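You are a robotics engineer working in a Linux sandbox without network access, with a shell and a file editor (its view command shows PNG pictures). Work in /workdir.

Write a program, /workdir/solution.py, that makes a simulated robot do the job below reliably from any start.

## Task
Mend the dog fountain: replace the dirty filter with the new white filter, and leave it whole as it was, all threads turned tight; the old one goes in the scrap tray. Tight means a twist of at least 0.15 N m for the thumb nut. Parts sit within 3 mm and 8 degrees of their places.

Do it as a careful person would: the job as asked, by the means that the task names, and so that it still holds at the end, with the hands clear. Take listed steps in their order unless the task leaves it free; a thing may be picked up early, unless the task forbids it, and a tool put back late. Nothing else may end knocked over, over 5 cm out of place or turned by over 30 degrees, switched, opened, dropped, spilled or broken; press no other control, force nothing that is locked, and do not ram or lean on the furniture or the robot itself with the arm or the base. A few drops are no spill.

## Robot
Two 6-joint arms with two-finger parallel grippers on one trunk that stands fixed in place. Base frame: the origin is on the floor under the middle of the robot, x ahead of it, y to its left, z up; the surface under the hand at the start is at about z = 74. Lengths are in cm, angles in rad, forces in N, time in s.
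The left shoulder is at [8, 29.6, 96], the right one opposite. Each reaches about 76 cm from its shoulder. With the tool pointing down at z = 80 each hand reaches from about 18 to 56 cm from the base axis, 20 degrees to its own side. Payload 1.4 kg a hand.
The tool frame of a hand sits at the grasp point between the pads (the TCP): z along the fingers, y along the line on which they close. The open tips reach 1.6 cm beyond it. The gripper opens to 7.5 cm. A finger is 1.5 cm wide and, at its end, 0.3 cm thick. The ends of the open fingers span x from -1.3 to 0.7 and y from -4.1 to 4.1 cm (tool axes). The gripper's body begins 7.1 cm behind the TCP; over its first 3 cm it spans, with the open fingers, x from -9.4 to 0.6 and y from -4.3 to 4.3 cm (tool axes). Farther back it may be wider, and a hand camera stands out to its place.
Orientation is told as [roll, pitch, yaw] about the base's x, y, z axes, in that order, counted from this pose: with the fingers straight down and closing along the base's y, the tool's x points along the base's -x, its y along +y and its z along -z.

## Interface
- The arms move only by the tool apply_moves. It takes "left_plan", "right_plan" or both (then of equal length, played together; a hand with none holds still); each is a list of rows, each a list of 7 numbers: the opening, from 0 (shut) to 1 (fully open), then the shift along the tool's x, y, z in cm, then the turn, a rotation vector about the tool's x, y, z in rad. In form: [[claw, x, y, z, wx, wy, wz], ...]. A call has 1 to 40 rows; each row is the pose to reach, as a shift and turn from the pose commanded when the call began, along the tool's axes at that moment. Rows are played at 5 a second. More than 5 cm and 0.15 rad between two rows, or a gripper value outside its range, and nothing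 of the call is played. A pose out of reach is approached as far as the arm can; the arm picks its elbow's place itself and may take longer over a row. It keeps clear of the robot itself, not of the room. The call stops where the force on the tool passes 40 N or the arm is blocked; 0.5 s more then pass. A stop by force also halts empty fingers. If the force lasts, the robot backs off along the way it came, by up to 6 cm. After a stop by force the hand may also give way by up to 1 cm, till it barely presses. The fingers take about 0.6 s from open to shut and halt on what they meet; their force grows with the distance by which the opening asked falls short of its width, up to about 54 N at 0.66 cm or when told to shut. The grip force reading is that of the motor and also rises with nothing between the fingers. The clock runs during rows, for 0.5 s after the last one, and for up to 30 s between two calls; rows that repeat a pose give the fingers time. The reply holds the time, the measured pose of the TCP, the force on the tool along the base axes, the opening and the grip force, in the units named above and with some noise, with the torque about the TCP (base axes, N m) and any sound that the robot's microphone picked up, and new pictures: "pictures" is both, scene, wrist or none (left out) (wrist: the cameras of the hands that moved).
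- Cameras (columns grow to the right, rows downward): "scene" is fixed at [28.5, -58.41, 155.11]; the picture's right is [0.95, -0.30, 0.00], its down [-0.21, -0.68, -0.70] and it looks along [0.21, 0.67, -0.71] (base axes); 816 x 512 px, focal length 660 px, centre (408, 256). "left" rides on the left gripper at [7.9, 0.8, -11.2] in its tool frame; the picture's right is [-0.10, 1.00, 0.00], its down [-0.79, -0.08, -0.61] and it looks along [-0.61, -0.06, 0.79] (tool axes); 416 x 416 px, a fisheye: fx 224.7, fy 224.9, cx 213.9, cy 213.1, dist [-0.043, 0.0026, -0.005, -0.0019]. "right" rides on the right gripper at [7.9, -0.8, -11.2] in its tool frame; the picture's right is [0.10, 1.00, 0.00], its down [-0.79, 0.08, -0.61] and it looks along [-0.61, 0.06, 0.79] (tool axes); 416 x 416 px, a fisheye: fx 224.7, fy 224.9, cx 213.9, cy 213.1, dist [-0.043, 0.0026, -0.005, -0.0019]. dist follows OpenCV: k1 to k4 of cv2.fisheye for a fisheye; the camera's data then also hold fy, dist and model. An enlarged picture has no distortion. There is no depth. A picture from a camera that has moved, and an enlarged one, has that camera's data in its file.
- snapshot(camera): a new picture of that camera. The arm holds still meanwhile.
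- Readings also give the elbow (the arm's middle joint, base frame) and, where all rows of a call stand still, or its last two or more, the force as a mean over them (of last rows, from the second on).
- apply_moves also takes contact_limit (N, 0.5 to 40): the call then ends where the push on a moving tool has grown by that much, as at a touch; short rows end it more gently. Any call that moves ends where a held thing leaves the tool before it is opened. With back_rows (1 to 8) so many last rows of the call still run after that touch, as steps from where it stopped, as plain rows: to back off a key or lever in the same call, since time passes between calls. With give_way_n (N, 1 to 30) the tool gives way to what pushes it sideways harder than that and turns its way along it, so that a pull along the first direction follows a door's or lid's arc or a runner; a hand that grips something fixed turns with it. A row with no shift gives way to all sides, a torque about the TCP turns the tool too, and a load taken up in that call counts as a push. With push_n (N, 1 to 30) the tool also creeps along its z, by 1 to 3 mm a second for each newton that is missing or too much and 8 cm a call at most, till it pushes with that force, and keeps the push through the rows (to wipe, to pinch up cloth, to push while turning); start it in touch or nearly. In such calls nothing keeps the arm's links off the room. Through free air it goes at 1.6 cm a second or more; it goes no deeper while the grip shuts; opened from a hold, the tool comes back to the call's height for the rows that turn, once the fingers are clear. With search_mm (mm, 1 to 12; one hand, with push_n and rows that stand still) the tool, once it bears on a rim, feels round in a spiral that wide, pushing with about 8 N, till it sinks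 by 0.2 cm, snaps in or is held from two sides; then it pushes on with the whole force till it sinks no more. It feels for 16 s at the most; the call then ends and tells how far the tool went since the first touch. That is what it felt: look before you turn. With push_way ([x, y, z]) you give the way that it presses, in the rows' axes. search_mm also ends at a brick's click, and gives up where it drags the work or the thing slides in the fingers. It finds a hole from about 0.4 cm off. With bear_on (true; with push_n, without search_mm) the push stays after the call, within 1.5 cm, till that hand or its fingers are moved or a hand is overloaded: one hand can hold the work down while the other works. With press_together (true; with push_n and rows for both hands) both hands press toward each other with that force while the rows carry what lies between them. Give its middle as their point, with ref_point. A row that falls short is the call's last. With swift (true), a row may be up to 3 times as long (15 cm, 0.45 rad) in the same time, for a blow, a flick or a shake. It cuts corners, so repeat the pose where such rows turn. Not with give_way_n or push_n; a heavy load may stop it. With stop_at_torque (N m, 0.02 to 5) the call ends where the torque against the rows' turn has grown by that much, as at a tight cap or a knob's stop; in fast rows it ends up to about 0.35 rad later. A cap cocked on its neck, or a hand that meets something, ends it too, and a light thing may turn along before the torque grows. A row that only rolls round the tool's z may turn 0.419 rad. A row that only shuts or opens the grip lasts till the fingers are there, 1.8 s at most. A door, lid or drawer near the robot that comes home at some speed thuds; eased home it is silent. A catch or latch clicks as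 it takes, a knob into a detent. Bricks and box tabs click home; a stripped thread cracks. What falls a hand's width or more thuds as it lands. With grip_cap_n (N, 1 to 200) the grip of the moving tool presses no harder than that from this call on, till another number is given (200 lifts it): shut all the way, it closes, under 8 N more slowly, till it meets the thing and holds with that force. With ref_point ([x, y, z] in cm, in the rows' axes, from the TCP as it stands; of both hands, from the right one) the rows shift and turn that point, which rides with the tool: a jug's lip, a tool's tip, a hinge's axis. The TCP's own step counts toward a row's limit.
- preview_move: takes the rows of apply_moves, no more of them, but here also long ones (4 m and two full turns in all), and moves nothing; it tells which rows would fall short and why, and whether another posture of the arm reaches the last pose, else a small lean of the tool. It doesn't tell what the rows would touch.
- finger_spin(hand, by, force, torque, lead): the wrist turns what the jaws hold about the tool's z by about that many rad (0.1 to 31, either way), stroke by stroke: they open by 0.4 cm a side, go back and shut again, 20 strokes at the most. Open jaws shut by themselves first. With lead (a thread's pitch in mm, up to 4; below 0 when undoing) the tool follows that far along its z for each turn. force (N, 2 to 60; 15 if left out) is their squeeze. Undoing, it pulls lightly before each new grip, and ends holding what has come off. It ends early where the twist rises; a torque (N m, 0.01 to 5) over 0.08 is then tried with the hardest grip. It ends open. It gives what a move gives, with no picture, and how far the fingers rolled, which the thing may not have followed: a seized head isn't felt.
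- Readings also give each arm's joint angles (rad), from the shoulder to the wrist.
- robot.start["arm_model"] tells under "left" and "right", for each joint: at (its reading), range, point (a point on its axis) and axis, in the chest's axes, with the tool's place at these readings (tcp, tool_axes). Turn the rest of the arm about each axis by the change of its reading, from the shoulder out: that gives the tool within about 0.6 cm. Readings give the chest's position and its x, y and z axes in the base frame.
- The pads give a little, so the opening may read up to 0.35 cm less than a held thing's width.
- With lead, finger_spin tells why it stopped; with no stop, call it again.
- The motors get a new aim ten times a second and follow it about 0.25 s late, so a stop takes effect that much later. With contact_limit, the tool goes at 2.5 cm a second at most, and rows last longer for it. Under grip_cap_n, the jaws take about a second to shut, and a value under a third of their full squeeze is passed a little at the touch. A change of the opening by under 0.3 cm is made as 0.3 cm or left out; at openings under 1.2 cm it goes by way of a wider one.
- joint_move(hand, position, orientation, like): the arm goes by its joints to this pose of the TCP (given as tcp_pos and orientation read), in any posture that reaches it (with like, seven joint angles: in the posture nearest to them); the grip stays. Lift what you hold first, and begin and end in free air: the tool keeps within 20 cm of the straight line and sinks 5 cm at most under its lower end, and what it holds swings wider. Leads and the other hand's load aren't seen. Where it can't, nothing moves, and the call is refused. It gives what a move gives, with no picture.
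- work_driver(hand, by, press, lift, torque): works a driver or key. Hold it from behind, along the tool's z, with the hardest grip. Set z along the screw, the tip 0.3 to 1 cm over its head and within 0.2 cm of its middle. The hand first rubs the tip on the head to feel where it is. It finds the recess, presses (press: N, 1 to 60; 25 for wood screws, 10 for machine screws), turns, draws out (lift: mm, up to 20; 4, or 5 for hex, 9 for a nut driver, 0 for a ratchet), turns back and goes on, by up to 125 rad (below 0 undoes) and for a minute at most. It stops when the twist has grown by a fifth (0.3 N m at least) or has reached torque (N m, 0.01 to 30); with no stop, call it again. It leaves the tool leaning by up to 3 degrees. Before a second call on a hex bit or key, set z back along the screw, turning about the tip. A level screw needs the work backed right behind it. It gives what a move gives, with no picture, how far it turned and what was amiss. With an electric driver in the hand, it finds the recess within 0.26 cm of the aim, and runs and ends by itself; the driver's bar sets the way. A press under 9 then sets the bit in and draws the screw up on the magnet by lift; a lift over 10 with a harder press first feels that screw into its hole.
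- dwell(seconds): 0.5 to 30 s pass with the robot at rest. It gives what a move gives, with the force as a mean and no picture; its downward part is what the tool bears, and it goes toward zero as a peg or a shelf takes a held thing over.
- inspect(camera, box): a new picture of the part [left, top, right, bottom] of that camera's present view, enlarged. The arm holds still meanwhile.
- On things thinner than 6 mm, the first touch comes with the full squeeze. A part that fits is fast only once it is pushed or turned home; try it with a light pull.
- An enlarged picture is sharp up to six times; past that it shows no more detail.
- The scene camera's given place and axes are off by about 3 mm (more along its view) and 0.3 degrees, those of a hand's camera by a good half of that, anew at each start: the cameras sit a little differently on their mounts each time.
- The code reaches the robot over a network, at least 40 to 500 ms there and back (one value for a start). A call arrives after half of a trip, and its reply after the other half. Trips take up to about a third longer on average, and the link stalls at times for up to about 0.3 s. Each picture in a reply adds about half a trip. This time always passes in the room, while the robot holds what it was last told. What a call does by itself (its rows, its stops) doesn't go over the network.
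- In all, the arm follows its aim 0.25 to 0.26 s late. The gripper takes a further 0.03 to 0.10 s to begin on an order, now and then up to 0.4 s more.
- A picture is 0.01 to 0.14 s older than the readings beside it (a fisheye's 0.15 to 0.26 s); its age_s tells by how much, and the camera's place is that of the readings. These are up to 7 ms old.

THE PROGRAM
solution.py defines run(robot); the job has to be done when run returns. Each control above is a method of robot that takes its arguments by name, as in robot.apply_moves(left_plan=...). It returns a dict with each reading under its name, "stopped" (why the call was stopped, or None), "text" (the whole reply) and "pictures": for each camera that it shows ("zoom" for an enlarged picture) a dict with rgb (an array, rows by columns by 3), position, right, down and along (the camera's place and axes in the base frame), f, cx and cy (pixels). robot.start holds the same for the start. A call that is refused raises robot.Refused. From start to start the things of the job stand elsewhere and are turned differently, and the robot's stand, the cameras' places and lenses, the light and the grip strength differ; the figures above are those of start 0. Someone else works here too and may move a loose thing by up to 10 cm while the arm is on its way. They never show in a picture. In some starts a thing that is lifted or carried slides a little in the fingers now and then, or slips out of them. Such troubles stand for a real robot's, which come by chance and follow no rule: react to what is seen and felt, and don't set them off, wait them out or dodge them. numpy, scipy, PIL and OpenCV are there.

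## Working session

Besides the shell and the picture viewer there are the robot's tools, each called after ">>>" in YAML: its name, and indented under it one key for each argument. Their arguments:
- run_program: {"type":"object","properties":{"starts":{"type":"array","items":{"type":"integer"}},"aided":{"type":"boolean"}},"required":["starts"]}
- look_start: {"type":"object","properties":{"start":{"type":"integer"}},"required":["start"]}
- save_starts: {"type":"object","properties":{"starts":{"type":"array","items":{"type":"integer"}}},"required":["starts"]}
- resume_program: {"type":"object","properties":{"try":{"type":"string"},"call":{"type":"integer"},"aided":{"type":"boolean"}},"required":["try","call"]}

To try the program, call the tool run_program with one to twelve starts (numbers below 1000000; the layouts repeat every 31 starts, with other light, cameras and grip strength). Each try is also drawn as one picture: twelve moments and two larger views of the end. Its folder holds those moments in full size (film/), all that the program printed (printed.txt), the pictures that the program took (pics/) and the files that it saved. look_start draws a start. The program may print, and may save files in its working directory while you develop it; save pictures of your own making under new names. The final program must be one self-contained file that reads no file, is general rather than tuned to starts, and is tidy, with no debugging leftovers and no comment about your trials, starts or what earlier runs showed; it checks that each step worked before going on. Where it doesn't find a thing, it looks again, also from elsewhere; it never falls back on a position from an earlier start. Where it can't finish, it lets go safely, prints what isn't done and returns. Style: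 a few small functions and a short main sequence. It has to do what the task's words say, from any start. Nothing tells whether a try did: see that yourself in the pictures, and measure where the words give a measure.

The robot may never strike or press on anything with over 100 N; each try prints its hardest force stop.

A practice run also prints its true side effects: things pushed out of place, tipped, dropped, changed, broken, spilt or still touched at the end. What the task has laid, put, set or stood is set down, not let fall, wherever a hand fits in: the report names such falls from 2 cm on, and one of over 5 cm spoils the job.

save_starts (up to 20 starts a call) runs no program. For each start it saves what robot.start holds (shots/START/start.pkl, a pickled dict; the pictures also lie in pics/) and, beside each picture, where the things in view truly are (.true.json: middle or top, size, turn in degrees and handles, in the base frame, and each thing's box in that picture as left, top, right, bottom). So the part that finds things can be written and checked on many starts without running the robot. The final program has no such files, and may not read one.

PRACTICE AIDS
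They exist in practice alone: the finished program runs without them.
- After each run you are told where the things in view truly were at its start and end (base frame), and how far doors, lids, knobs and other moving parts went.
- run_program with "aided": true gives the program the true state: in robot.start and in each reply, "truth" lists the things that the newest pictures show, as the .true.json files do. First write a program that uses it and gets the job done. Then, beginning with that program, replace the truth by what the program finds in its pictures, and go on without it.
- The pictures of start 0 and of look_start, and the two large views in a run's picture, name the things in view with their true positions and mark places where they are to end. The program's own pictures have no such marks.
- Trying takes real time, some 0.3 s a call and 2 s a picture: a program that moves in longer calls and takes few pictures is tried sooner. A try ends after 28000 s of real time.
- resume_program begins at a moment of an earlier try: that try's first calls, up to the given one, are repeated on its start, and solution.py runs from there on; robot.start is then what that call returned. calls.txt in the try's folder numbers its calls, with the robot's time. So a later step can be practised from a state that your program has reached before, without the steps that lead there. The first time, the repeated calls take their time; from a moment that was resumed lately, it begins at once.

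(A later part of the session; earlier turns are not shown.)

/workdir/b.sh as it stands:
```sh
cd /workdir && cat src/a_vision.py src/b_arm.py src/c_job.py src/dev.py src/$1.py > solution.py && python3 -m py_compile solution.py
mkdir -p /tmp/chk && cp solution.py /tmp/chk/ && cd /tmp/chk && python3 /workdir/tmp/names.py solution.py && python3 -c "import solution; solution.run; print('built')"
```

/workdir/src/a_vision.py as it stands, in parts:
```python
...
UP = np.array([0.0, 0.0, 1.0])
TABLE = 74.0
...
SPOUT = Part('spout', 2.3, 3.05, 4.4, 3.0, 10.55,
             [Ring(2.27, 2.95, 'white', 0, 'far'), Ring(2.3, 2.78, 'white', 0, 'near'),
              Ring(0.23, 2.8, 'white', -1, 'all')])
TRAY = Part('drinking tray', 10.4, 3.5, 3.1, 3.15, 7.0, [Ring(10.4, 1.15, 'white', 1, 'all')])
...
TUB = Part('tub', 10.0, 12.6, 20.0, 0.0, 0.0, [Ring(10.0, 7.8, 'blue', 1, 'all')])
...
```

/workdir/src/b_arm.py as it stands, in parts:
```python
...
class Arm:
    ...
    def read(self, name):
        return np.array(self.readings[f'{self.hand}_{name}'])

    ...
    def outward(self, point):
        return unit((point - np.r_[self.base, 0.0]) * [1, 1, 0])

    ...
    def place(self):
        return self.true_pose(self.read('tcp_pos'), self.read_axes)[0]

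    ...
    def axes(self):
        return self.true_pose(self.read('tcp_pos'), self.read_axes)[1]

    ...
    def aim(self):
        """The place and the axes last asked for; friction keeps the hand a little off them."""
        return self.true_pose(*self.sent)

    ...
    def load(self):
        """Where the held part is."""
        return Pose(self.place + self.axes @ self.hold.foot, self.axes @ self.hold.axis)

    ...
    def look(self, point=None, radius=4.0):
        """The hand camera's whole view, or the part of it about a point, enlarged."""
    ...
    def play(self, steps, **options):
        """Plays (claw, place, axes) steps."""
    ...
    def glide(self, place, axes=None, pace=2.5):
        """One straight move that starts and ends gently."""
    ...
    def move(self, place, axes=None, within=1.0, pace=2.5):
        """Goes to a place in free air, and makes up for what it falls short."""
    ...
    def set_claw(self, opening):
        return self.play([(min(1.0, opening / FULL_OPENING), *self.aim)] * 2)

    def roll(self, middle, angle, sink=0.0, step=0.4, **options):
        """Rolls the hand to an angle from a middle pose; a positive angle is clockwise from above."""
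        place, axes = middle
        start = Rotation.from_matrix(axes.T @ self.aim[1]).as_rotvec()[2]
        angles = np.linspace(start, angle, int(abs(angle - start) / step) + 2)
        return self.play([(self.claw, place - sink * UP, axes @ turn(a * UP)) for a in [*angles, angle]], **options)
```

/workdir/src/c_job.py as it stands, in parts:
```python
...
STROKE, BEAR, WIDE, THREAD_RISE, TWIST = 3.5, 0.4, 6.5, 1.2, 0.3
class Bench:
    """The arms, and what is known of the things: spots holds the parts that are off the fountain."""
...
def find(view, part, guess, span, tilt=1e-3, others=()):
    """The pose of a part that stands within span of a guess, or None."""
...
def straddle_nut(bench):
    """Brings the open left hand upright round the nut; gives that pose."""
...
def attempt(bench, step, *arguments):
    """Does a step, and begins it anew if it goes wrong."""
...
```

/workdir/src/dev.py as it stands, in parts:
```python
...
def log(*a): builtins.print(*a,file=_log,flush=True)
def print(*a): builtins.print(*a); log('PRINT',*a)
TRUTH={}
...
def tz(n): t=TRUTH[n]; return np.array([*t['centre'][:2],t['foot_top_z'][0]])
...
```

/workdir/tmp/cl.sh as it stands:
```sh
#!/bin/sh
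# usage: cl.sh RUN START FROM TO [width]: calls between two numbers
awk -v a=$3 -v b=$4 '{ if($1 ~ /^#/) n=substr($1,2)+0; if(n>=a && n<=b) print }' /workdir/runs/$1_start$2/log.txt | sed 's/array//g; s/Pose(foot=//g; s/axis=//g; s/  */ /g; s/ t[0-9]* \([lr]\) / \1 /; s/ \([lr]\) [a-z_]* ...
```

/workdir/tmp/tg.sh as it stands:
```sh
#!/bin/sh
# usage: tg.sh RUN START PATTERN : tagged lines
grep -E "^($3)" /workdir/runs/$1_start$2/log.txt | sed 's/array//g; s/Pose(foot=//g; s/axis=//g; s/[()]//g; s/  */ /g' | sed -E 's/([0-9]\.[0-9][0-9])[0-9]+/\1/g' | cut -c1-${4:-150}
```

```bash
cd /workdir && cat src/b_arm.py
```

```text
FINGERS_DOWN = np.diag([-1.0, 1.0, -1.0])
PINCH = np.array([0.0, 0.0, 0.9])
TIP_MARKS = np.array([[0.55, -3.85, 1.55], [0.55, 3.85, 1.55]])
FULL_OPENING = 7.5
LEAN = np.radians(25)
CARRY = TABLE + 17.5


class Arm:
    """One arm, whose readings are corrected by what its camera has seen.

    Its place is the point between the fingertips where a part is pinched; its hold is the pose
    of that part in the hand.
    """

    def __init__(self, robot, hand, readings):
        self.robot, self.hand, self.readings = robot, hand, readings
        self.base = np.array(robot.start['arm_model'][hand]['point'][0][:2])
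        self.claw, self.skew, self.rise = 1.0, np.zeros(3), 0.0
        self.part = self.hold = self.sound = None
        self.sent = self.read('tcp_pos'), self.read_axes
        self.picture = robot.start['pictures'][hand]
        self.mount = (np.array(self.picture['position']) - self.read('tcp_pos')) @ self.read_axes
        self.camera_axes = View(self.picture).axes @ self.read_axes

    def read(self, name):
        return np.array(self.readings[f'{self.hand}_{name}'])

    def call(self, control, **arguments):
        reply = getattr(self.robot, control)(**arguments)
        self.readings.update(reply)
        self.sound = next((sound for sound in ('pop', 'snap') if f'heard: {sound}' in reply['text']), self.sound)
        return reply

    def bearing(self, point):
        return np.arctan2(point[..., 1] - self.base[1], point[..., 0] - self.base[0])

    def distance(self, point):
        return apart(point, self.base)

    def outward(self, point):
        return unit((point - np.r_[self.base, 0.0]) * [1, 1, 0])

    def reach(self, lean):
        """How far from its base the hand gets at the carrying height."""
        return 41.7 + 27 * (lean + self.skew[1])

    def lean_for(self, *points):
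        """The lean with which the hand reaches all these points."""
        return LEAN + max(0.0, (max(map(self.distance, points)) - self.reach(LEAN)) / 27)

    def facing(self, point, lean=LEAN, swing=0.0):
        """Tool axes that lean outward, from the arm's base toward a point."""
        return Rotation.from_euler('xyz', [0, -lean, self.bearing(point) + swing]).as_matrix() @ FINGERS_DOWN

    def levelled(self, point, swing=0.0):
        """Tool axes, turned toward a point, with which the held part stands upright."""
        axes = self.facing(point, 0.0, swing)
        return turn(righting(axes @ self.hold.axis)) @ axes

    def reaching(self, point, swing=0.0):
        """Tool axes for hovering over a point: with a part held level if that reaches, else leaning as needed."""
        if self.part and self.reaches(point, self.levelled(point, swing)):
            return self.levelled(point, swing)
        return self.facing(point, self.lean_for(point), swing)

    def reaches(self, point, axes):
        return self.distance(point) < self.reach(np.arccos(-axes[2, 2])) + 1.2

    def correction(self, point):
        """The turn from the hand's read axes to its true ones; it is fixed in the arm's plane."""
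        return turn(turn(self.bearing(point) * UP) @ self.skew)

    def true_pose(self, tcp, axes):
        axes = self.correction(tcp) @ axes
        return tcp + self.rise * UP + axes @ PINCH, axes

    @property
    def read_axes(self):
        return Rotation.from_euler('xyz', self.read('orientation')).as_matrix() @ FINGERS_DOWN

    @property
    def place(self):
        return self.true_pose(self.read('tcp_pos'), self.read_axes)[0]

    @property
    def axes(self):
        return self.true_pose(self.read('tcp_pos'), self.read_axes)[1]

    @property
    def aim(self):
        """The place and the axes last asked for; friction keeps the hand a little off them."""
        return self.true_pose(*self.sent)

    @property
    def push(self):
        return self.read('ft_force')[2]

    @property
    def load(self):
        """Where the held part is."""
        return Pose(self.place + self.axes @ self.hold.foot, self.axes @ self.hold.axis)

    def note_load(self, part, pose):
        self.part, self.hold = part, Pose((pose.foot - self.place) @ self.axes, pose.axis @ self.axes)

    def holds(self, part):
        return abs(self.read('grip_width') - part.width) < 0.5

    def view_of(self, picture):
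        axes = View(picture).axes @ self.correction(self.read('tcp_pos')).T
        return View(picture, self.place + self.axes @ (self.mount - PINCH), axes)

    def look(self, point=None, radius=4.0):
        """The hand camera's whole view, or the part of it about a point, enlarged."""
        self.call('dwell', seconds=0.5)
        if point is None:
            return self.view_of(self.call('snapshot', camera=self.hand)['pictures'][self.hand])
        whole = self.view_of(self.picture)
        whole.axes = self.camera_axes @ self.axes.T
        half = np.clip(radius * whole.focal[0] / np.linalg.norm(point - whole.position), 35, 130)
        middle = np.clip(whole.project(point), half, whole.rgb.shape[0] - half)
        box = [int(v) for v in np.r_[middle - half, middle + half]]
        return self.view_of(self.call('inspect', camera=self.hand, box=box)['pictures']['zoom'])

    def calibrate_mount(self, views):
        """Places the camera on the hand by where it sees the open fingertips."""
        view = View(self.picture, self.mount, self.camera_axes)
        reds = [np.ascontiguousarray(v.rgb[..., 0]) for v in [view, *views]]
        tips = []
        for guess in view.project(TIP_MARKS):
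            seen = [tip for tip in (fingertip(red, guess) for red in reds) if tip is not None]
            if not seen:
                return False
            tips.append(np.median(seen, axis=0))
        across = [np.eye(3) - np.outer(ray, ray) for ray in view.rays(np.array(tips))]
        self.mount = np.linalg.solve(sum(across), sum(a @ mark for a, mark in zip(across, TIP_MARKS)))
        return True

    def calibrate_lean(self, tub):
        """Takes up the errors of the readings, so that the tub, as seen, stands upright on the table."""
        fix = righting(tub.axis)
        offset = tub.foot - self.place
        self.skew = self.skew + turn(-self.bearing(self.place) * UP) @ fix
        foot = self.place + turn(fix) @ offset
        self.rise += TABLE - foot[2]
        return np.r_[foot[:2], TABLE]

    def play(self, steps, **options):
        """Plays (claw, place, axes) steps."""
        (tcp, axes), rows = self.sent, []
        for claw, place, true_axes in steps:
            target = place - true_axes @ PINCH - self.rise * UP
            target_axes = self.correction(target).T @ true_axes
            rotvec = Rotation.from_matrix(axes.T @ target_axes).as_rotvec()
            rows.append([float(v) for v in (claw, *(target - tcp) @ axes, *rotvec)])
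        reply = self.call('apply_moves', **{f'{self.hand}_plan': rows}, **options)
        self.claw = claw
        fell_short = reply['stopped'] or 'out of reach' in reply['text']
        self.sent = (self.read('tcp_pos'), self.read_axes) if fell_short else (target, target_axes)
        if 'passed its limit' in reply['text']:
            raise Trouble(f'the {self.hand} hand ran into something')
        if self.part and not self.holds(self.part):
            raise Trouble(f'the {self.part.name} slipped from the hand')
        return reply

    def glide(self, place, axes=None, pace=2.5):
        """One straight move that starts and ends gently."""
        start, first = self.aim
        rotvec = Rotation.from_matrix((first if axes is None else axes) @ first.T).as_rotvec()
        rows = 1.5 * max(np.linalg.norm(place - start) / pace, np.linalg.norm(rotvec) / 0.13)
        shares = np.linspace(0, 1, int(min(rows, 38)) + 2)[1:]
        shares = [*(shares ** 2 * (3 - 2 * shares)), 1.0]
        return self.play([(self.claw, start + s * (place - start), turn(s * rotvec) @ first) for s in shares])

    def corrected(self, place):
        """The aim that brings the hand to a place near by, against the joints' friction."""
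        return place + np.clip(self.aim[0] - place + 0.5 * (place - self.place), -0.7, 0.7)

    def move(self, place, axes=None, within=1.0, pace=2.5):
        """Goes to a place in free air, and makes up for what it falls short."""
        axes = self.aim[1] if axes is None else axes
        self.glide(place, axes, pace)
        for _ in range(6):
            miss = np.linalg.norm(place - self.place)
            if miss < within:
                return
            if miss > 1.0:
                self.sent = self.read('tcp_pos'), self.sent[1]
            self.glide(self.corrected(place), axes)
        if miss > within + 1.5:
            raise Trouble(f'the {self.hand} hand does not get where it should')

    def lift(self):
        if self.place[2] < CARRY - 1.5:
            self.move(np.r_[self.aim[0][:2], CARRY], within=1.5, pace=1.5)

    def travel(self, place, axes, within=1.0):
        """Goes to a place by way of the carrying height."""
        self.lift()
        if place[2] < CARRY - 1:
            self.move(np.r_[place[:2], CARRY], axes, 1.5)
        self.move(place, axes, within)

    def lower(self, place, force=6.5, step=0.25):
        """Sinks straight to a place; tells whether something bore against the hand on the way."""
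        for _ in range(60):
            height = self.place[2]
            if height < place[2] + 0.08:
                return False
            self.glide(np.r_[self.corrected(place)[:2], self.aim[0][2] - min(step, height - place[2])])
            stalled = height - self.place[2] < 0.6 * step
            if self.push > force + (0 if stalled else 4):
                return True
        return True

    def ease_up(self, height):
        """Rises in small steps, so that the pull grows slowly; tells whether the hand came up that far."""
        goal = self.place[2] + height
        for _ in range(20):
            self.glide(self.aim[0] + 0.2 * UP)
            if self.place[2] > goal:
                return True
        return False

    def set_claw(self, opening):
        return self.play([(min(1.0, opening / FULL_OPENING), *self.aim)] * 2)

    def roll(self, middle, angle, sink=0.0, step=0.4, **options):
        """Rolls the hand to an angle from a middle pose; a positive angle is clockwise from above."""
        place, axes = middle
        start = Rotation.from_matrix(axes.T @ self.aim[1]).as_rotvec()[2]
        angles = np.linspace(start, angle, int(abs(angle - start) / step) + 2)
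        return self.play([(self.claw, place - sink * UP, axes @ turn(a * UP)) for a in [*angles, angle]], **options)
```

```bash
cd /workdir && head -c 29000 src/c_job.py
```

```text
POSTS = [np.array([29.0, y, TABLE + 31]) for y in (26, 52, 0)]
RESTS = {'left': np.array([27.0, 36, TABLE + 26]), 'right': np.array([26.0, -36, TABLE + 26])}
SWINGS = np.radians([0, 15, -15, 30, -30, 45, -45, 60, -60])
STROKE, BEAR, WIDE, THREAD_RISE, TWIST = 3.5, 0.4, 6.5, 1.2, 0.3


class Bench:
    """The arms, and what is known of the things: spots holds the parts that are off the fountain."""

    def __init__(self, robot):
        readings = dict(robot.start)
        self.left, self.right = Arm(robot, 'left', readings), Arm(robot, 'right', readings)
        self.tub, self.ground, self.spots = None, None, {}

    @property
    def covered(self):
        return TRAY.name not in self.spots


def find(view, part, guess, span, tilt=1e-3, others=()):
    """The pose of a part that stands within span of a guess, or None."""
    feet = around(guess, span, max(0.1, span / 30))
    for other in others:
        feet = feet[(apart(feet, other) > 3) | (apart(feet, guess) < 1)]
    if part is TRAY:
        return fit_holes(view, Pose(search(view, part, feet, 0.5)[0] if span > 2 else guess, UP))
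    foot, _ = search(view, part, feet, max(0.1, span / 30))
    pose, quality = fit_rings(view, part, Pose(foot, UP), tilt=tilt)
    return pose if quality > 0.35 else None


def close_look(arm, part, foot):
    return arm.look() if part is TRAY else arm.look(foot + part.height / 2 * UP, part.radius + 2)


def look_from(arm, post):
    arm.lift()
    arm.set_claw(FULL_OPENING)
    arm.move(post, arm.facing(post, swing=-0.8 * arm.bearing(post)), 3)
    return arm.look()


def survey(bench):
    bench.ground = Ground([look_from(bench.left, post) for post in POSTS])


def rest(arm):
    arm.travel(RESTS[arm.hand], arm.facing(RESTS[arm.hand]), 3)


def tub_pose(bench, view, guess):
    """The pose of the tub, seen by its rim or by the tray that covers it, or None."""
    for span in (2, 12):
        if not bench.covered:
            pose = find(view, TUB, guess, span, 0.05)
        elif pose := find(view, TRAY, guess + TRAY.seat * UP, span):
            pose = Pose(pose.foot - TRAY.seat * pose.axis, pose.axis)
        if pose:
            return pose
    return None


def see_fountain(bench, arm):
    """Where the fountain stands for this arm, whose readings are set right by it."""
    pose = tub_pose(bench, arm.look(), bench.tub)
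    if not pose:
        raise Trouble('the fountain is not to be seen')
    return arm.calibrate_lean(pose)


def search_fountain(bench):
    """Looks for the fountain from afar."""
    part, height = (TRAY, TRAY.seat) if bench.covered else (TUB, 0.0)
    for post in POSTS:
        view = look_from(bench.left, post)
        foot, score = search(view, part, GRID[28:100:2, ::2].reshape(-1, 3) + height * UP, 1.5)
        if score > 0.6:
            bench.tub = foot - height * UP
            return view
    raise Trouble('the fountain is not to be seen')


def hover(bench):
    """Brings the left hand over the riser."""
    arm = bench.left
    for _ in range(4):
        guess = bench.tub
        arm.travel(np.r_[guess[:2], CARRY], arm.reaching(guess))
        try:
            bench.tub = see_fountain(bench, arm)
        except Trouble:
            if arm.part:
                raise
            search_fountain(bench)
            continue
        if apart(bench.tub, guess) < 1.5:
            return
    raise Trouble('the fountain is not to be found')


def find_fountain(bench):
    arm = bench.left
    rest(bench.right)
    views = [search_fountain(bench)]
    arm.travel(np.r_[bench.tub[:2], CARRY + 1], arm.reaching(bench.tub))
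    arm.calibrate_mount([*views, arm.look()])
    hover(bench)


def height_on_riser(bench, part):
    """How far above its seat a part is seen on the riser, or None."""
    seat = bench.tub + part.seat * UP
    view = close_look(bench.left, part, seat)
    feet = np.vstack([around(seat + rise * UP, 0.1, 0.1) for rise in np.arange(-0.5, 3.0, 0.1)])
    foot, score = search(view, NUT_ON_FILTER if part is NUT else part, feet, 0.12)
    return foot[2] - seat[2] if score > 0.4 else None


def search_table(bench, part):
    """Where the last survey shows a part."""
    free = bench.ground.edge > 2
    for name, spot in bench.spots.items():
        free &= (apart(GRID, spot) > 5) | (name == part.name)
    free &= apart(GRID, bench.tub) > TUB.radius + 1
    found = [search(view, part, GRID[free], 1.5 if part is TRAY else 0.5) for view in bench.ground.views]
    foot, score = max(found, key=lambda hit: hit[1])
    if score < 0.6:
        raise Trouble(f'the {part.name} is not to be seen')
    return foot


def see_from_above(bench, arm, part):
    """Looks for a part round its last known spot."""
    guess = bench.spots[part.name]
    others = [spot for name, spot in bench.spots.items() if name != part.name]
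    arm.travel(np.r_[guess[:2], CARRY], arm.reaching(guess))
    view = arm.look()
    return find(view, part, guess, 4, others=others) or find(view, part, guess, 12, others=others)


def locate(bench, arm, part):
    """Finds a part on the table: round its last known spot, or else anywhere."""
    pose = see_from_above(bench, arm, part)
    if not pose:
        rest(bench.right)
        survey(bench)
        bench.spots[part.name] = search_table(bench, part)
        if arm is bench.right:
            rest(bench.left)
        pose = see_from_above(bench, arm, part)
    if not pose:
        raise Trouble(f'the {part.name} is not to be seen')
    bench.spots[part.name] = np.r_[pose.foot[:2], TABLE]
    return pose.foot


def best_swing(bench, arm, spot):
    """The turn of the hand that keeps its camera clear of what stands round a spot."""
    spare = bench.ground.headroom(spot, arm.bearing(spot) + SWINGS)
    return SWINGS[np.argmax(np.minimum(spare, 0.8) - abs(SWINGS))]


def free_spot(bench, ground, part, arms):
    """A place on the table where a part has room and these arms can take it."""
    spare = [ground.room(GRID) - max(part.radius + 2, 6.5), ground.edge - part.radius - 1.5]
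    for arm in arms:
        distance = arm.distance(GRID)
        spare += [ground.headroom(GRID, arm.bearing(GRID)), arm.reach(LEAN + 0.12) - distance, distance - 25]
    spare = np.min(spare, axis=0)
    best = np.unravel_index(np.argmax(np.minimum(spare, 2.0) - 0.02 * apart(GRID, bench.tub)), spare.shape)
    log('SPOT', part.name, GRID[best], spare[best])
    if spare[best] < -1.5:
        raise Trouble(f'there is no room for the {part.name}')
    return GRID[best]


def parking_spot(bench, part):
    """A free spot for a part that leaves room for the others that are still to come off."""
    ground = bench.ground.changed(bench.tub, TRAY.radius, True)
    for each in (TRAY, OLD_FILTER, SPOUT, NUT):
        spot = bench.spots.get(each.name)
        if spot is None:
            spot = free_spot(bench, ground, each, [bench.left, bench.right][:1 + (each is OLD_FILTER)])
        if each is part:
            return spot
        ground = ground.changed(spot, each.radius, True)


def open_for(arm, part):
    arm.set_claw(part.width + 1.6)


def grip(arm, part, foot, axes):
    """Takes a part from above and notes how it sits in the hand."""
    arm.move(foot + (part.height + 1.6) * UP, axes, 0.25)
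    if part is NUT and foot[2] < TABLE + 3:
        arm.lower(foot + 0.3 * UP, step=0.2)
        arm.move(np.r_[foot[:2], arm.place[2] + 0.2], within=0.15)
    else:
        arm.lower(foot + part.grip_height * UP, step=0.5)
    arm.set_claw(0)
    if not arm.holds(part):
        open_for(arm, part)
        raise Trouble(f'the {part.name} was not caught')
    arm.note_load(part, Pose(foot, UP))


def release(arm):
    part, arm.part = arm.part, None
    arm.glide(np.r_[arm.aim[0][:2], arm.place[2]])
    open_for(arm, part)
    arm.lift()


def see_load(arm):
    """Sees how the held part really sits in the hand."""
    view = close_look(arm, arm.part, arm.load.foot)
    if arm.part is TRAY:
        pose = fit_holes(view, arm.load)
    else:
        pose, quality = fit_rings(view, arm.part, arm.load, tilt=0.05, rise=0.08)
        pose = pose if quality > 0.35 else None
    log('LOAD', arm.part.name, arm.load, pose, tr(arm.part.name))
    if pose:
        arm.note_load(arm.part, pose)


def pick(bench, arm, part, goal, most_lean=1.0):
    """Picks a part up from the table, with a lean that reaches the goal too."""
    arm.lift()
    open_for(arm, part)
    foot = locate(bench, arm, part)
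    swing, lean = best_swing(bench, arm, foot), arm.lean_for(foot, goal)
    if lean > most_lean:
        raise Trouble(f'the {part.name} is out of reach')
    axes = arm.facing(foot, lean, swing)
    arm.travel(foot + (part.height + 3.5) * UP, axes, 0.5)
    pose = find(close_look(arm, part, foot), part, foot, 1.5)
    if not pose:
        raise Trouble(f'the {part.name} is no longer where it was seen')
    log('PICK', part.name, foot, pose.foot, np.degrees([swing, lean]), tr(part.name))
    grip(arm, part, pose.foot, axes)
    arm.lift()


def touch_force(part):
    return 4.0 if part is TRAY else 6.5


def put(bench, arm, spot):
    """Sets the held part down on the table or in the scrap tray."""
    part, axes = arm.part, arm.levelled(spot, best_swing(bench, arm, spot))
    if not arm.reaches(spot, axes):
        raise Trouble(f'the place for the {part.name} is out of reach')
    arm.travel(np.r_[spot[:2], CARRY], axes)
    see_load(arm)
    place = spot + arm.place - arm.load.foot
    arm.move(place + 1.5 * UP, within=0.5)
    if not arm.lower(place - 1.5 * UP, touch_force(part)):
        raise Trouble(f'the {part.name} did not come down on anything')
    bench.spots[part.name] = spot
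    release(arm)


def carry(bench, arm, part, spot):
    pick(bench, arm, part, spot)
    put(bench, arm, spot)


def press_home(arm):
    """Presses the held spout down till it snaps in."""
    for _ in range(15):
        if arm.sound == 'snap' or arm.push > 30:
            break
        arm.glide(arm.aim[0] - 0.2 * UP)


def grip_spout(bench, goal):
    arm = bench.left
    open_for(arm, SPOUT)
    grip(arm, SPOUT, bench.tub + SPOUT.seat * UP, arm.facing(bench.tub, arm.lean_for(bench.tub, goal)))


def move_fountain(bench, foot):
    """Moves the whole fountain, held by its spout just off the table."""
    arm = bench.left
    hover(bench)
    if apart(bench.tub, foot) > 1.5:
        grip_spout(bench, foot)
        arm.ease_up(1.7)
        arm.move(np.r_[foot[:2], arm.place[2]], within=0.6, pace=0.5)
        bench.tub = np.r_[arm.load.foot[:2], TABLE]
        arm.lower(arm.place - 3 * UP, 3.0)
        release(arm)
        hover(bench)
    if apart(bench.tub, foot) > 2.5:
        raise Trouble('the fountain did not come to its place')


def secure_spout(bench):
    """Presses the spout home again if it was not heard to snap in, or to pop out since."""
    if bench.left.sound == 'pop':
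        hover(bench)
        grip_spout(bench, bench.tub)
        press_home(bench.left)
        release(bench.left)
    if bench.left.sound == 'pop':
        raise Trouble('the spout does not snap in')


def work_spot(bench, ground):
    """The nearest place where the left hand can stand upright over the fountain and the right one reaches it."""
    ground = ground.changed(bench.tub + 1.5 * bench.left.outward(bench.tub), TRAY.radius + 3.5, False)
    way = [ground.room(bench.tub + share * (GRID - bench.tub)) - TRAY.radius - 1.5 for share in (0.4, 0.7, 1.0)]
    reach = [bench.left.reach(0) + 1.5 - bench.left.distance(GRID), 73 - bench.right.distance(GRID)]
    spare = np.min([*way, *reach, ground.edge - TRAY.radius], axis=0)
    best = np.unravel_index(np.argmax(np.minimum(spare, 0.5) - 0.1 * apart(GRID, bench.tub)), spare.shape)
    log('WORK', bench.tub, GRID[best], spare[best])
    return GRID[best], spare[best]


def bring_fountain_near(bench):
    survey(bench)
    white = bench.spots[NEW_FILTER.name] = search_table(bench, NEW_FILTER)
    spot, _ = work_spot(bench, bench.ground.changed(white, NEW_FILTER.radius + 2, False))
    if min(apart(bench.tub + share * (spot - bench.tub), white) for share in (0.3, 0.6, 1.0)) < TUB.radius + 7:
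        ground = bench.ground.changed(spot, TRAY.radius + 2, True)
        carry(bench, bench.left, NEW_FILTER, free_spot(bench, ground, NEW_FILTER, [bench.left, bench.right]))
    move_fountain(bench, spot)


def approach_fountain(bench, roll):
    """Brings the right hand up to the fountain, leaning far; gives where it sees it."""
    arm, inward = bench.right, -bench.right.outward(bench.tub)
    axes = arm.facing(bench.tub, max(arm.lean_for(bench.tub + 7 * inward), 2 * LEAN)) @ turn(roll * UP)
    arm.set_claw(FULL_OPENING)
    arm.travel(bench.tub + 17 * inward + 18 * UP, axes)
    views = [arm.look()]
    arm.move(bench.tub + 12 * inward + 15 * UP)
    arm.calibrate_mount([*views, arm.look()])
    return see_fountain(bench, arm)


def hold_tray_down(bench):
    """Presses the right hand's shut fingers on the drinking tray."""
    arm = bench.right
    spot = approach_fountain(bench, np.pi / 2) - 5.5 * arm.outward(bench.tub)
    arm.set_claw(0)
    arm.move(spot + 10.5 * UP, within=0.4)
    if not arm.lower(spot + 7 * UP, 10, 0.5):
        raise Trouble('the right hand did not meet the tray')


def let_tray_go(bench):
    arm = bench.right
    arm.move(arm.place + 6 * UP - 4 * arm.outward(bench.tub), within=3)
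    rest(arm)


def straddle_nut(bench):
    """Brings the open left hand upright round the nut; gives that pose."""
    arm = bench.left
    arm.set_claw(WIDE)
    hover(bench)
    arm.move(bench.tub + 9.7 * UP)
    for _ in range(2):
        arm.move(bench.tub + 9.7 * UP, arm.facing(bench.tub, 0.0), 0.3)
        bench.tub = see_fountain(bench, arm)
    arm.move(bench.tub + 9.5 * UP, arm.facing(bench.tub, 0.0), 0.15)
    arm.set_claw(NUT.width + 1.1)
    arm.lower(bench.tub + 6.6 * UP)
    arm.move(np.r_[bench.tub[:2], arm.place[2] + 0.5], within=0.12)
    return arm.aim


def leave_nut(bench, middle):
    arm = bench.left
    arm.set_claw(WIDE)
    arm.roll(middle, 0.0)
    arm.move(bench.tub + 9.7 * UP)
    arm.move(bench.tub + 9.7 * UP, arm.facing(bench.tub))
    hover(bench)


def grip_nut(arm, middle, angle):
    """Takes a new grip of the nut and bears down a little, so that the tub does not turn along."""
    arm.set_claw(WIDE)
    arm.roll(middle, angle)
    arm.set_claw(0)
    if not arm.holds(NUT):
        arm.set_claw(WIDE)
        raise Trouble('the thumb nut was not caught')
    arm.roll(middle, angle, BEAR)


def unscrew_nut(bench):
    arm, middle = bench.left, straddle_nut(bench)
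    for _ in range(14):
        grip_nut(arm, middle, STROKE / 2)
        arm.roll(middle, -STROKE / 2, BEAR)
        arm.glide(middle[0])
    leave_nut(bench, middle)


def twist_home(arm, middle, idle):
    """Turns the nut on in small steps, pressing the tub to the table; tells whether it got tight."""
    grip_nut(arm, middle, -0.3)
    arm.lower(arm.place - UP, 15)
    pressed = arm.aim
    for angle in np.arange(1, 25) * 0.03:
        arm.roll(pressed, angle)
        if tight := arm.read('torque')[2] > idle + TWIST:
            break
    arm.glide(np.r_[arm.aim[0][:2], middle[0][2]])
    return tight


def tighten_nut(bench):
    arm, middle, idle = bench.left, straddle_nut(bench), []
    for _ in range(24):
        grip_nut(arm, middle, -STROKE / 2)
        stopped = arm.roll(middle, STROKE / 2, BEAR, step=0.1, stop_at_torque=0.12)['stopped']
        idle.append(arm.read('torque')[2])
        arm.glide(middle[0])
        if stopped and twist_home(arm, middle, np.median(idle)):
            return leave_nut(bench, middle)
    leave_nut(bench, middle)
    raise Trouble('the thumb nut does not get tight')


def take_off(bench, part, goal):
    """Frees a part and lifts it off the riser."""
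    arm = bench.left
    if part is NUT:
        unscrew_nut(bench)
    open_for(arm, part)
    hover(bench)
    if part is SPOUT:
        hold_tray_down(bench)
        hover(bench)
    if part is not TRAY:
        log('HEIGHT', part.name, height_on_riser(bench, part), tr(part.name))
    grip(arm, part, bench.tub + (part.seat + THREAD_RISE * (part is NUT)) * UP,
         arm.facing(bench.tub, arm.lean_for(bench.tub, goal)))
    start, risen = arm.place, arm.ease_up(1.3)
    tub = None if part is TRAY else tub_pose(bench, arm.look(), bench.tub)
    log('STAYED', tub)
    if not risen or (tub and tub.foot[2] > TABLE + 0.7):
        arm.lower(start)
        release(arm)
        raise Trouble(f'the {part.name} does not come off')
    arm.move(np.r_[arm.aim[0][:2], CARRY], pace=0.8)
    if part is SPOUT:
        let_tray_go(bench)


def put_on(bench):
    """Threads the held part over the riser and lowers it as far as it goes."""
    arm, part = bench.left, bench.left.part
    if part is TRAY:
        arm.travel(np.r_[bench.tub[:2], CARRY], arm.levelled(bench.tub))
    else:
        hover(bench)
    see_load(arm)
    axes, ahead = arm.levelled(bench.tub), arm.outward(bench.tub)
    place = bench.tub - axes @ arm.hold.foot
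    for nudge in (0, -0.35, 0.35, -0.7, 0.7):
        arm.move(place + nudge * ahead + (TUB.height + 0.7) * UP, axes, 0.15)
        dev_look(arm, 'OVER %.2f' % nudge, part)
        if not arm.lower(place + nudge * ahead + (TUB.height - 1.0) * UP, touch_force(part)):
            break
    else:
        raise Trouble(f'the {part.name} does not go over the riser')
    place, seat = np.r_[arm.place[:2], place[2]], part.seat + THREAD_RISE * (part is NUT)
    if part is not SPOUT:
        arm.glide(np.r_[arm.aim[0][:2], place[2] + seat + 1.5], pace=0.6)
    arm.lower(place + (seat - 1.0) * UP, touch_force(part))
    if part is SPOUT:
        press_home(arm)
    log('SEAT', part.name, arm.place[2] - place[2] - seat)
    if arm.place[2] > place[2] + seat + 0.8:
        raise Trouble(f'the {part.name} sticks on the riser')
    del bench.spots[part.name]
    release(arm)


def remove(bench, part):
    """Takes a part off the fountain and parks it on the table."""
    survey(bench)
    spot = parking_spot(bench, part)
    if part.name not in bench.spots:
        take_off(bench, part, spot)
        bench.spots[part.name] = spot
        put(bench, bench.left, spot)


def see_scrap_tray(bench, guess):
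    """Looks for the scrap tray from close above with the right hand; gives the middle of its floor."""
    arm = bench.right
    for _ in range(3):
        swing = best_swing(bench, arm, guess)
        arm.travel(np.r_[guess[:2], TABLE + 15], arm.reaching(guess, swing))
        seen = find_scrap_tray(arm.look(), apart(GRID, guess) < 18)
        log('SCRAP', guess, seen, TRUTH.get('scrap', {}).get('top'), np.degrees(swing))
        if seen is None:
            break
        if apart(seen, guess) < 2:
            return seen + 0.4 * UP
        guess = seen
    raise Trouble('the scrap tray is not to be seen')


def scrap_old_filter(bench):
    arm = bench.right
    survey(bench)
    rest(bench.left)
    seen = [find_scrap_tray(view, bench.ground.edge > 3) for view in bench.ground.views]
    seen = [spot for spot in seen if spot is not None]
    if not seen:
        raise Trouble('the scrap tray is not to be seen')
    approach_fountain(bench, 0.0)
    spot = see_scrap_tray(bench, seen[-1])
    pick(bench, arm, OLD_FILTER, spot + 0.5 * arm.outward(spot))
    put(bench, arm, see_scrap_tray(bench, spot))
    log('SCRAPPED', see_from_above(bench, arm, OLD_FILTER), tr('old'))
    rest(arm)


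def bring_within_reach(bench, part):
    """Moves a part that is too far off for the left hand, with the hand that is nearer to it."""
    spot = bench.spots[part.name]
    if bench.left.lean_for(spot) > LEAN + 0.15:
        arm = min(bench.left, bench.right, key=lambda arm: arm.distance(spot))
        rest(bench.left)
        carry(bench, arm, part, free_spot(bench, bench.ground, part, [bench.left, arm]))
        rest(arm)


def fit(bench, part):
    """Puts a part from the table on the fountain."""
    if part.name in bench.spots:
        survey(bench)
        bring_within_reach(bench, part)
        hover(bench)
        pick(bench, bench.left, part, bench.tub, LEAN + 0.22)
        put_on(bench)
    if part is NUT:
        tighten_nut(bench)
    hover(bench)
    if part is not TRAY:
        log('HEIGHT', part.name, height_on_riser(bench, part), tr(part.name))


def let_go(bench):
    """Sets down what the hands hold, and lifts them clear."""
    for arm in (bench.right, bench.left):
        if arm.part and not arm.holds(arm.part):
            arm.part = None
        if arm.part and arm.part.name in bench.spots:
            put(bench, arm, bench.spots[arm.part.name])
        elif arm.part:
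            arm.lower(bench.tub + arm.part.seat * UP)
            release(arm)
        if arm is bench.right and apart(arm.place, RESTS['right']) > 5:
            rest(arm)
        arm.lift()


def attempt(bench, step, *arguments):
    """Does a step, and begins it anew if it goes wrong."""
    for tries_left in (2, 1, 0):
        try:
            return step(bench, *arguments)
        except Trouble as trouble:
            log('TROUBLE', trouble)
            if not tries_left:
                raise
            let_go(bench)


def go(robot):
    bench = Bench(robot)
    attempt(bench, find_fountain)
    home = bench.tub
    attempt(bench, bring_fountain_near)
    for part in (SPOUT, TRAY, NUT, OLD_FILTER):
        attempt(bench, remove, part)
    attempt(bench, scrap_old_filter)
    for part in (NEW_FILTER, NUT, TRAY, SPOUT):
        attempt(bench, fit, part)
    attempt(bench, secure_spout)
    attempt(bench, move_fountain, home)
    attempt(bench, secure_spout)
    rest(bench.left)
```

```bash
cd /workdir && cat src/dev.py && cat tmp/st.py && cat tg.sh cl.sh tmp/ed.py && cat tmp/lv.py | head -60; ls; ls tries 2>/dev/null | tail -20
```

```text
# ---------------- development harness ----------------
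import builtins, pickle, sys, traceback
np.set_printoptions(precision=2,suppress=True,linewidth=220)
_log=open('log.txt','w')
def log(*a): builtins.print(*a,file=_log,flush=True)
def print(*a): builtins.print(*a); log('PRINT',*a)
TRUTH={}
_n=[0]
_SHORT={'fountain tub':'tub','white filter':'new','dirty filter':'old','thumb nut':'nut','steel drinking tray':'tray','drinking tray':'tray','fountain spout':'spout'}
def tr(*names):
    names=[_SHORT.get(n,n) for n in names]
    return ' | '.join('%s %s z%.1f y%d t%d'%(n,TRUTH[n]['centre'][:2],TRUTH[n]['foot_top_z'][0],TRUTH[n]['yaw'],TRUTH[n]['tilt']) for n in names if n in TRUTH)
def note_truth(r):
    for t in r.get('truth') or []: TRUTH[_SHORT.get(t['name'],t['name'])]=t
_call=Arm.call
def _logged(self,control,**k):
    r=_call(self,control,**k); _n[0]+=1; note_truth(r)
    f=sys._getframe(1); st=[]
    while f and f.f_code.co_name!='run' and len(st)<9: st.append(f.f_code.co_name); f=f.f_back
    st=[s for s in st[::-1] if s not in ('play','glide','<listcomp>','<lambda>','go','attempt')]
    if control not in ('snapshot','inspect','dwell'):
        extra=[l for l in r['text'].split('\n') if not l.startswith(('time','left_','right_','chest','stops so far','stopped in','left joints allow','right joints allow'))]
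        e=np.degrees(Rotation.from_matrix(self.axes@FINGERS_DOWN).as_euler('xyz')).round(1)
        log('  #%d t%.0f'%(_n[0],r['time']),self.hand[0],'/'.join(st[-3:]),self.place,e,'F',self.read('ft_force'),'Tz',self.read('torque')[2],'w',self.read('grip_width'),(r['stopped'] or '')[:150],extra or '')
        if 'reach' in r['text']: log('   JOINTS',self.read('joint angles'),[l for l in r['text'].split('\n') if 'allow' in l])
    return r
Arm.call=_logged
VIEWS=[]
_look=Arm.look
def _look2(self,*a,**k):
    v=_look(self,*a,**k); v.n=_n[0]; v.hand=(self.hand,self.place,self.axes); v.truth=dict(TRUTH)
    v.load=(self.part.name,tuple(self.load)) if self.part else None
    v.where=[sys._getframe(i).f_code.co_name for i in (1,2,3)]
    VIEWS.append(dict({k:x for k,x in v.__dict__.items() if k!='shades'},rgb=v.rgb.astype(np.uint8))); return v
Arm.look=_look2
def dev_look(arm,tag,part):
    if TRUTH:
        arm.look(); n=_SHORT.get(part.name,part.name)
        if n in TRUTH and 'tub' in TRUTH:
            d=tz(n)-tz('tub'); u=arm.outward(arm.place); log(tag,n,'out %.2f side %.2f z %.2f tilt %d'%(d@u,np.cross(u,d)[2],d[2],TRUTH[n]['tilt']))
    else: log(tag)
_see=see_fountain
def see_fountain(bench,arm):
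    p=_see(bench,arm); log('FOUNTAIN',arm.hand,p,np.degrees(arm.skew),'%.2f'%arm.rise,tr('tub')); return p
def tz(n): t=TRUTH[n]; return np.array([*t['centre'][:2],t['foot_top_z'][0]])
def run(robot):
    note_truth(robot.start)
    try: go(robot)
    except Exception: print(traceback.format_exc()[-600:])
    finally: pickle.dump(VIEWS,open('views.pkl','wb'))
import sys,re,glob,numpy as np
for d in sys.argv[1:]:
    tub=None; out={'unscrew':[], 'tighten':[]}; g=None
    for l in open('/workdir/runs/%s/log.txt'%d):
        if l.startswith('FOUNTAIN left'): tub=np.array(re.search(r'\[(.*?)\]',l).group(1).split(),float)[:2]; sk=re.findall(r'\[(.*?)\]',l)[1]
        m=re.match(r'\s+#(\d+) t\d+ l (\S+) \[(.*?)\] \[(.*?)\] F \[(.*?)\] Tz (\S+) w (\S+)',l)
        if not m: continue
        p=np.array(m.group(3).split(),float)[:2]; k=m.group(2)
        u=(tub-[6,30])/np.linalg.norm(tub-[6,30]) if tub is not None else None
        if k.endswith('grip_nut/set_claw') and float(m.group(7))<5: g=p
        for n in out:
            if k.endswith(n+'_nut/roll'):
                R=np.array([u,[-u[1],u[0]]]); a=R@(g-tub)*10; b=R@(p-tub)*10; out[n].append('%d,%d>%d,%d'%(*a.round(),*b.round()))
    print(d,sk)
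    for n in out: print('  ',n[0],' '.join(out[n][:15]))
class F:
    def __init__(s,n): s.p='/workdir/src/'+n; s.t=open(s.p).read()
    def rep(s,a,b):
        assert s.t.count(a)==1,(s.t.count(a),a); s.t=s.t.replace(a,b); return s
    def cut(s,a,b,new):
        i=s.t.index(a); j=s.t.index(b,i+1); s.t=s.t[:i]+new+s.t[j:]; return s
    def __enter__(s): return s
    def __exit__(s,e,*a):
        if e is None: open(s.p,'w').write(s.t)
__pycache__
b.sh
bak
pics
runs
shots
solution.py
src
start0
tmpcat: tg.sh: No such file or directory
cat: cl.sh: No such file or directory
```

```bash
cd /workdir && ls tmp runs | head -120; cat tmp/tg.sh tmp/cl.sh tmp/lv.py; python3 tmp/st.py $(ls runs | grep '^027')
```

```text
runs:
001_start0
004_start19
005_start19
006_start19
007_start19
008_start19
009_start19
010_start0
010_start13
010_start18
010_start5
011_start12
012_start0
013_start0
013_start13
013_start7
014_start0
015_start0
016_start0
017_start0
018_start0
019_start0
020_start0
021_start0
022_start1
022_start14
022_start17
022_start20
022_start21
022_start22
022_start24
022_start27
022_start29
022_start5
022_start7
022_start9
023_start1
023_start14
023_start17
023_start21
023_start22
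023_start27
023_start29
023_start5
023_start7
024_start0
024_start21
024_start7
025_start1
025_start14
025_start15
025_start18
025_start21
025_start29
026_start1
026_start18
026_start21
026_start3
027_start1
027_start18
027_start21
027_start22
027_start29
027_start5

tmp:
a1.py
a2.py
a3.py
a4.py
a5.py
b1.py
cl.sh
e1.py
ed.py
err.pkl
k2.py
kin.py
lay.py
lg.sh
lib0.py
lv.py
m.png
mont.py
n1.py
n2.py
names.py
plan.py
q.py
q2.py
sheet.py
st.py
tab.py
tg.sh
vis0.py
vs.py
#!/bin/sh
# usage: tg.sh RUN START PATTERN : tagged lines
grep -E "^($3)" /workdir/runs/$1_start$2/log.txt | sed 's/array//g; s/Pose(foot=//g; s/axis=//g; s/[()]//g; s/  */ /g' | sed -E 's/([0-9]\.[0-9][0-9])[0-9]+/\1/g' | cut -c1-${4:-150}
#!/bin/sh
# usage: cl.sh RUN START FROM TO [width]: calls between two numbers
awk -v a=$3 -v b=$4 '{ if($1 ~ /^#/) n=substr($1,2)+0; if(n>=a && n<=b) print }' /workdir/runs/$1_start$2/log.txt | sed 's/array//g; s/Pose(foot=//g; s/axis=//g; s/  */ /g; s/ t[0-9]* \([lr]\) / \1 /; s/ \([lr]\) [a-z_]*\// \1 /' | cut -c1-${5:-125}
import sys,pickle,glob,numpy as np,cv2
sys.path.insert(0,'/workdir/tmp'); sys.path.insert(0,'/workdir/src')
from sheet import sheet
from a_vision import *
np.set_printoptions(precision=2,suppress=True,linewidth=200)
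def load(run):
    out={}
    for v in pickle.load(open(glob.glob('/workdir/runs/%s*/views.pkl'%run)[0],'rb')):
        w=View.__new__(View); w.__dict__.update(v); w.rgb=w.rgb.astype(np.float32); out[w.n]=w
    return out
def draw(view,items,k=1):
    im=cv2.resize(view.rgb.astype(np.uint8)[:,:,::-1],None,fx=k,fy=k,interpolation=cv2.INTER_CUBIC).copy()
    for part,pose in items:
        for ring in part.rings:
            o=view.ring_points(ring,pose,60 if ring.radius>0.5 else 8)
            for u in view.project(pose.foot+ring.height*pose.axis+ring.radius*o): cv2.circle(im,(int((k*u[0]+(k-1)/2)*16),int((k*u[1]+(k-1)/2)*16)),16,(0,0,255),-1,cv2.LINE_AA,4)
    cv2.putText(im,str(getattr(view,'n','')),(4,16),0,0.5,(0,0,255),2)
    return im
def tz(v,n): t=v.truth[n]; return np.array([*t['centre'][:2],t['foot_top_z'][0]])
def rect(v,centre,half=3.0,px=400,rings=()):
    g=(np.arange(px)-px/2+0.5)*2*half/px
    X,Y=np.meshgrid(g,g)
    P=np.stack([centre[0]+Y,centre[1]+X,np.full_like(X,centre[2])],-1)
    uv=v.project(P).astype(np.float32)
    im=cv2.remap(v.rgb.astype(np.uint8)[:,:,::-1],uv[...,0],uv[...,1],cv2.INTER_CUBIC)
    for r in rings:
        for a in np.arange(0,6.28,0.2): cv2.circle(im,(int((px/2-0.5+r*np.cos(a)*px/2/half)*16),int((px/2-0.5+r*np.sin(a)*px/2/half)*16)),14,(0,0,255),-1,cv2.LINE_AA,4)
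    return im
def ld(run,s):
    out=[]
    for v in pickle.load(open('/workdir/runs/%s_start%d/views.pkl'%(run,s),'rb')):
        w=View.__new__(View); w.__dict__.update(v); w.rgb=w.rgb.astype(np.float32); out.append(w)
    return out
027_start1 0.27 0.47 0.  
   u -1,0>2,-2 1,-1>1,1 1,0>7,-4 5,-1>5,-7 2,-1>0,0 1,0>2,-3 1,-1>0,-1 1,-1>4,-2 3,0>2,-3 2,-1>5,-3 4,0>2,-6 1,-2>1,-4 1,-1>0,-4 1,-1>0,-5
   t 
027_start18 3.2 0.5 0. 
   u -4,0>1,-2 -2,0>2,0 -3,0>1,3 -3,3>2,1 -2,0>2,5 -2,2>2,6 -2,2>2,5 -2,2>3,6 -2,2>3,5 -2,2>3,6 -2,2>3,6 -1,2>3,5 -2,2>3,5 -1,3>3,4
   t -1,1>-1,4 0,2>-4,1 0,1>3,3 0,1>-6,2 -2,1>4,3 1,1>-4,-1 0,0>-2,3 0,1>0,2 2,1>-2,2 -1,2>-2,1 1,0>-3,1 -2,1>-2,1
027_start21 0.   1.28 0.  
   u -1,0>3,-6 3,0>5,-6 3,0>1,-6 1,-2>-1,-4 -1,-2>7,-6 6,0>7,-7 5,0>5,-6 3,0>2,-6 2,-1>0,-6 0,-2>-1,-4 -1,-1>3,-7 2,-1>2,-6 1,-2>0,-4 0,-2>-1,-5
   t -3,0>-5,5 -1,-1>0,0 -2,1>2,1 0,0>1,-2 -1,0>2,1 0,-1>2,1 0,0>2,-2 0,-1>1,0 -1,-1>2,1 1,0>3,0 1,0>3,1
027_start22 -1.02  1.98  0.  
   u -1,-1>-1,-6 1,-1>-3,-3 -1,-2>-3,-4 -1,-3>-3,-2 0,-2>-4,-3 -1,-2>0,-8 1,-2>-2,-5 0,-2>3,-6 4,-2>-4,-6 -2,-2>0,-5 1,-3>-2,-4 0,-3>-2,-5 0,-3>-3,-3 -1,-2>-4,-4
   t -4,0>0,-2 -3,-1>3,0 -1,1>3,-3 -2,0>1,-3 -2,-1>3,-1 -2,-1>3,1 -1,0>2,-1 -2,-2>2,0 -1,1>2,-1 -2,0>1,-2 -2,-1>2,-1
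027_start29 -0.53  4.46  0.  
   u 0,1>10,-7 7,0>-1,0 2,1>2,-4 5,0>9,-6 8,0>-1,-3 2,1>15,-6 5,-2>-3,0 2,0>10,-6 5,-1>-11,-13 -6,0>11,-1
   t 
027_start5 -0.41  2.92  0.  
   u -3,-1>-2,3 -2,0>0,3 -1,1>1,0 0,1>1,0 0,0>2,-1 1,0>3,-1 1,2>10,-1 5,1>7,0 4,0>7,-1 5,0>8,-3 4,-1>5,-1 4,0>7,-2 4,-1>-1,-1 -1,0>6,-1
   t -2,0>-1,2 0,1>3,0 1,2>0,-2 0,1>-1,-1 -1,2>0,1 1,0>6,2 5,-1>4,1 3,0>2,0 1,0>4,2 2,1>2,2 1,2>4,1
```

```bash
cd /workdir && cp -r src bak/src_1455 && python3 - <<'E'
import json,glob
t=json.load(open(sorted(glob.glob('shots/*/pics/*scene.true.json'))[0]))
t=t if isinstance(t,list) else t.get('things',t)
for x in t: print(x)
E
cat > src/t8.py <<'E'

def probe(bench,tag):
    arm=bench.left; view=arm.look(); pose=find(view,TUB,bench.tub,2,0.05)
    u=arm.outward(bench.ref); R=np.array([u,np.cross(UP,u)])
    t=TRUTH['tub']; true=R@(tz('tub')-bench.true0)*10
    if pose:
        e=R@(pose.foot+7.3*pose.axis-arm.place)*10; rel=np.degrees(R@(pose.axis-arm.axes@[0,0,-1.]))
    else: e=rel=np.full(2,np.nan)
    log('PROBE %-6s hand %5.1f %5.1f z%.2f | ecc %5.1f %5.1f reltilt %4.1f %4.1f | true %5.1f %5.1f yaw %5.1f tilt %.1f nutz %.2f nyaw %d | F %s Tz %.2f w %.2f'%(tag,*(R@(arm.place-bench.ref)*10),arm.place[2],*e,*rel,*true,t['yaw'],t['tilt'],TRUTH['nut']['foot_top_z'][0],TRUTH['nut']['yaw'],np.round(np.r_[R@arm.read('ft_force'),arm.push]).astype(int),arm.read('torque')[2],arm.read('grip_width')))
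    return pose

def go(robot):
    bench = Bench(robot)
    attempt(bench, find_fountain)
    attempt(bench, bring_fountain_near)
    for part in (SPOUT, TRAY):
        attempt(bench, remove, part)
    arm, middle = bench.left, straddle_nut(bench)
    bench.ref=bench.tub; bench.true0=tz('tub')
    for k in range(10):
        mode=['fast','fast','fast','slow','slow','light','light','light','fast','fast'][k]
        log('PROBE ---',k,mode)
        arm.set_claw(WIDE)
        arm.roll(middle,0.0)
        pose=probe(bench,'open0')
        if pose and k:
            bench.tub=np.r_[(pose.foot+7.3*pose.axis)[:2],TABLE]
            arm.move(np.r_[bench.tub[:2],middle[0][2]],within=0.12); middle=(np.r_[arm.aim[0][:2],middle[0][2]],middle[1])
            probe(bench,'recen')
        arm.roll(middle,STROKE/2); probe(bench,'open+')
        arm.play([(0,*arm.aim)]*2,grip_cap_n=6 if mode=='light' else 200); probe(bench,'shut')
        bear=0 if mode=='light' else BEAR; step=0.1 if mode=='slow' else 0.4
        arm.roll(middle,STROKE/2,bear); probe(bench,'bear')
        arm.roll(middle,0.0,bear,step); probe(bench,'mid')
        arm.roll(middle,-STROKE/2,bear,step); probe(bench,'end')
        arm.glide(middle[0]); arm.set_claw(WIDE); probe(bench,'open-')
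E
sh b.sh t8
```

```text
{'name': 'fountain tub', 'centre': [56.4, 17.9, 80.3], 'size': [20.0, 20.0, 12.6], 'yaw': -123.0, 'tilt': 0, 'foot_top_z': [74.0, 86.6], 'box': [377, 238, 486, 286]}
{'name': 'white filter', 'centre': [33.4, -6.8, 75.5], 'size': [5.1, 4.8, 3.0], 'yaw': 62.0, 'tilt': 0, 'foot_top_z': [74.0, 77.0], 'box': [313, 375, 351, 417]}
{'name': 'steel drinking tray', 'centre': [56.4, 17.9, 82.7], 'size': [20.8, 20.8, 3.5], 'yaw': -123.0, 'tilt': 0, 'foot_top_z': [81.0, 84.5], 'box': [370, 176, 495, 261]}
{'name': 'fountain spout', 'centre': [56.4, 17.9, 86.1], 'size': [4.6, 4.6, 3.0], 'yaw': -123.0, 'tilt': 0, 'foot_top_z': [84.5, 87.6], 'box': [419, 181, 448, 209]}
{'name': 'scrap', 'top': [48.8, -15.4, 74.4], 'size': [12.4, 10.4], 'yaw': -51.0}
{'name': 'china owl', 'centre': [48.5, -1.0, 78.6], 'size': [4.8, 4.8, 9.2], 'yaw': -79.0, 'tilt': 0, 'foot_top_z': [74.0, 83.2], 'box': [406, 302, 438, 357]}
{'name': 'scrap tray', 'centre': [48.8, -15.4, 75.5], 'size': [13.0, 11.0, 3.0], 'yaw': -51.0, 'tilt': 0, 'foot_top_z': [74.0, 77.0], 'box': [397, 366, 517, 477]}
{'name': 'china duck', 'centre': [36.5, 56.9, 77.6], 'size': [6.3, 4.8, 7.2], 'yaw': -86.0, 'tilt': 0, 'foot_top_z': [74.0, 81.2]}
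built
```

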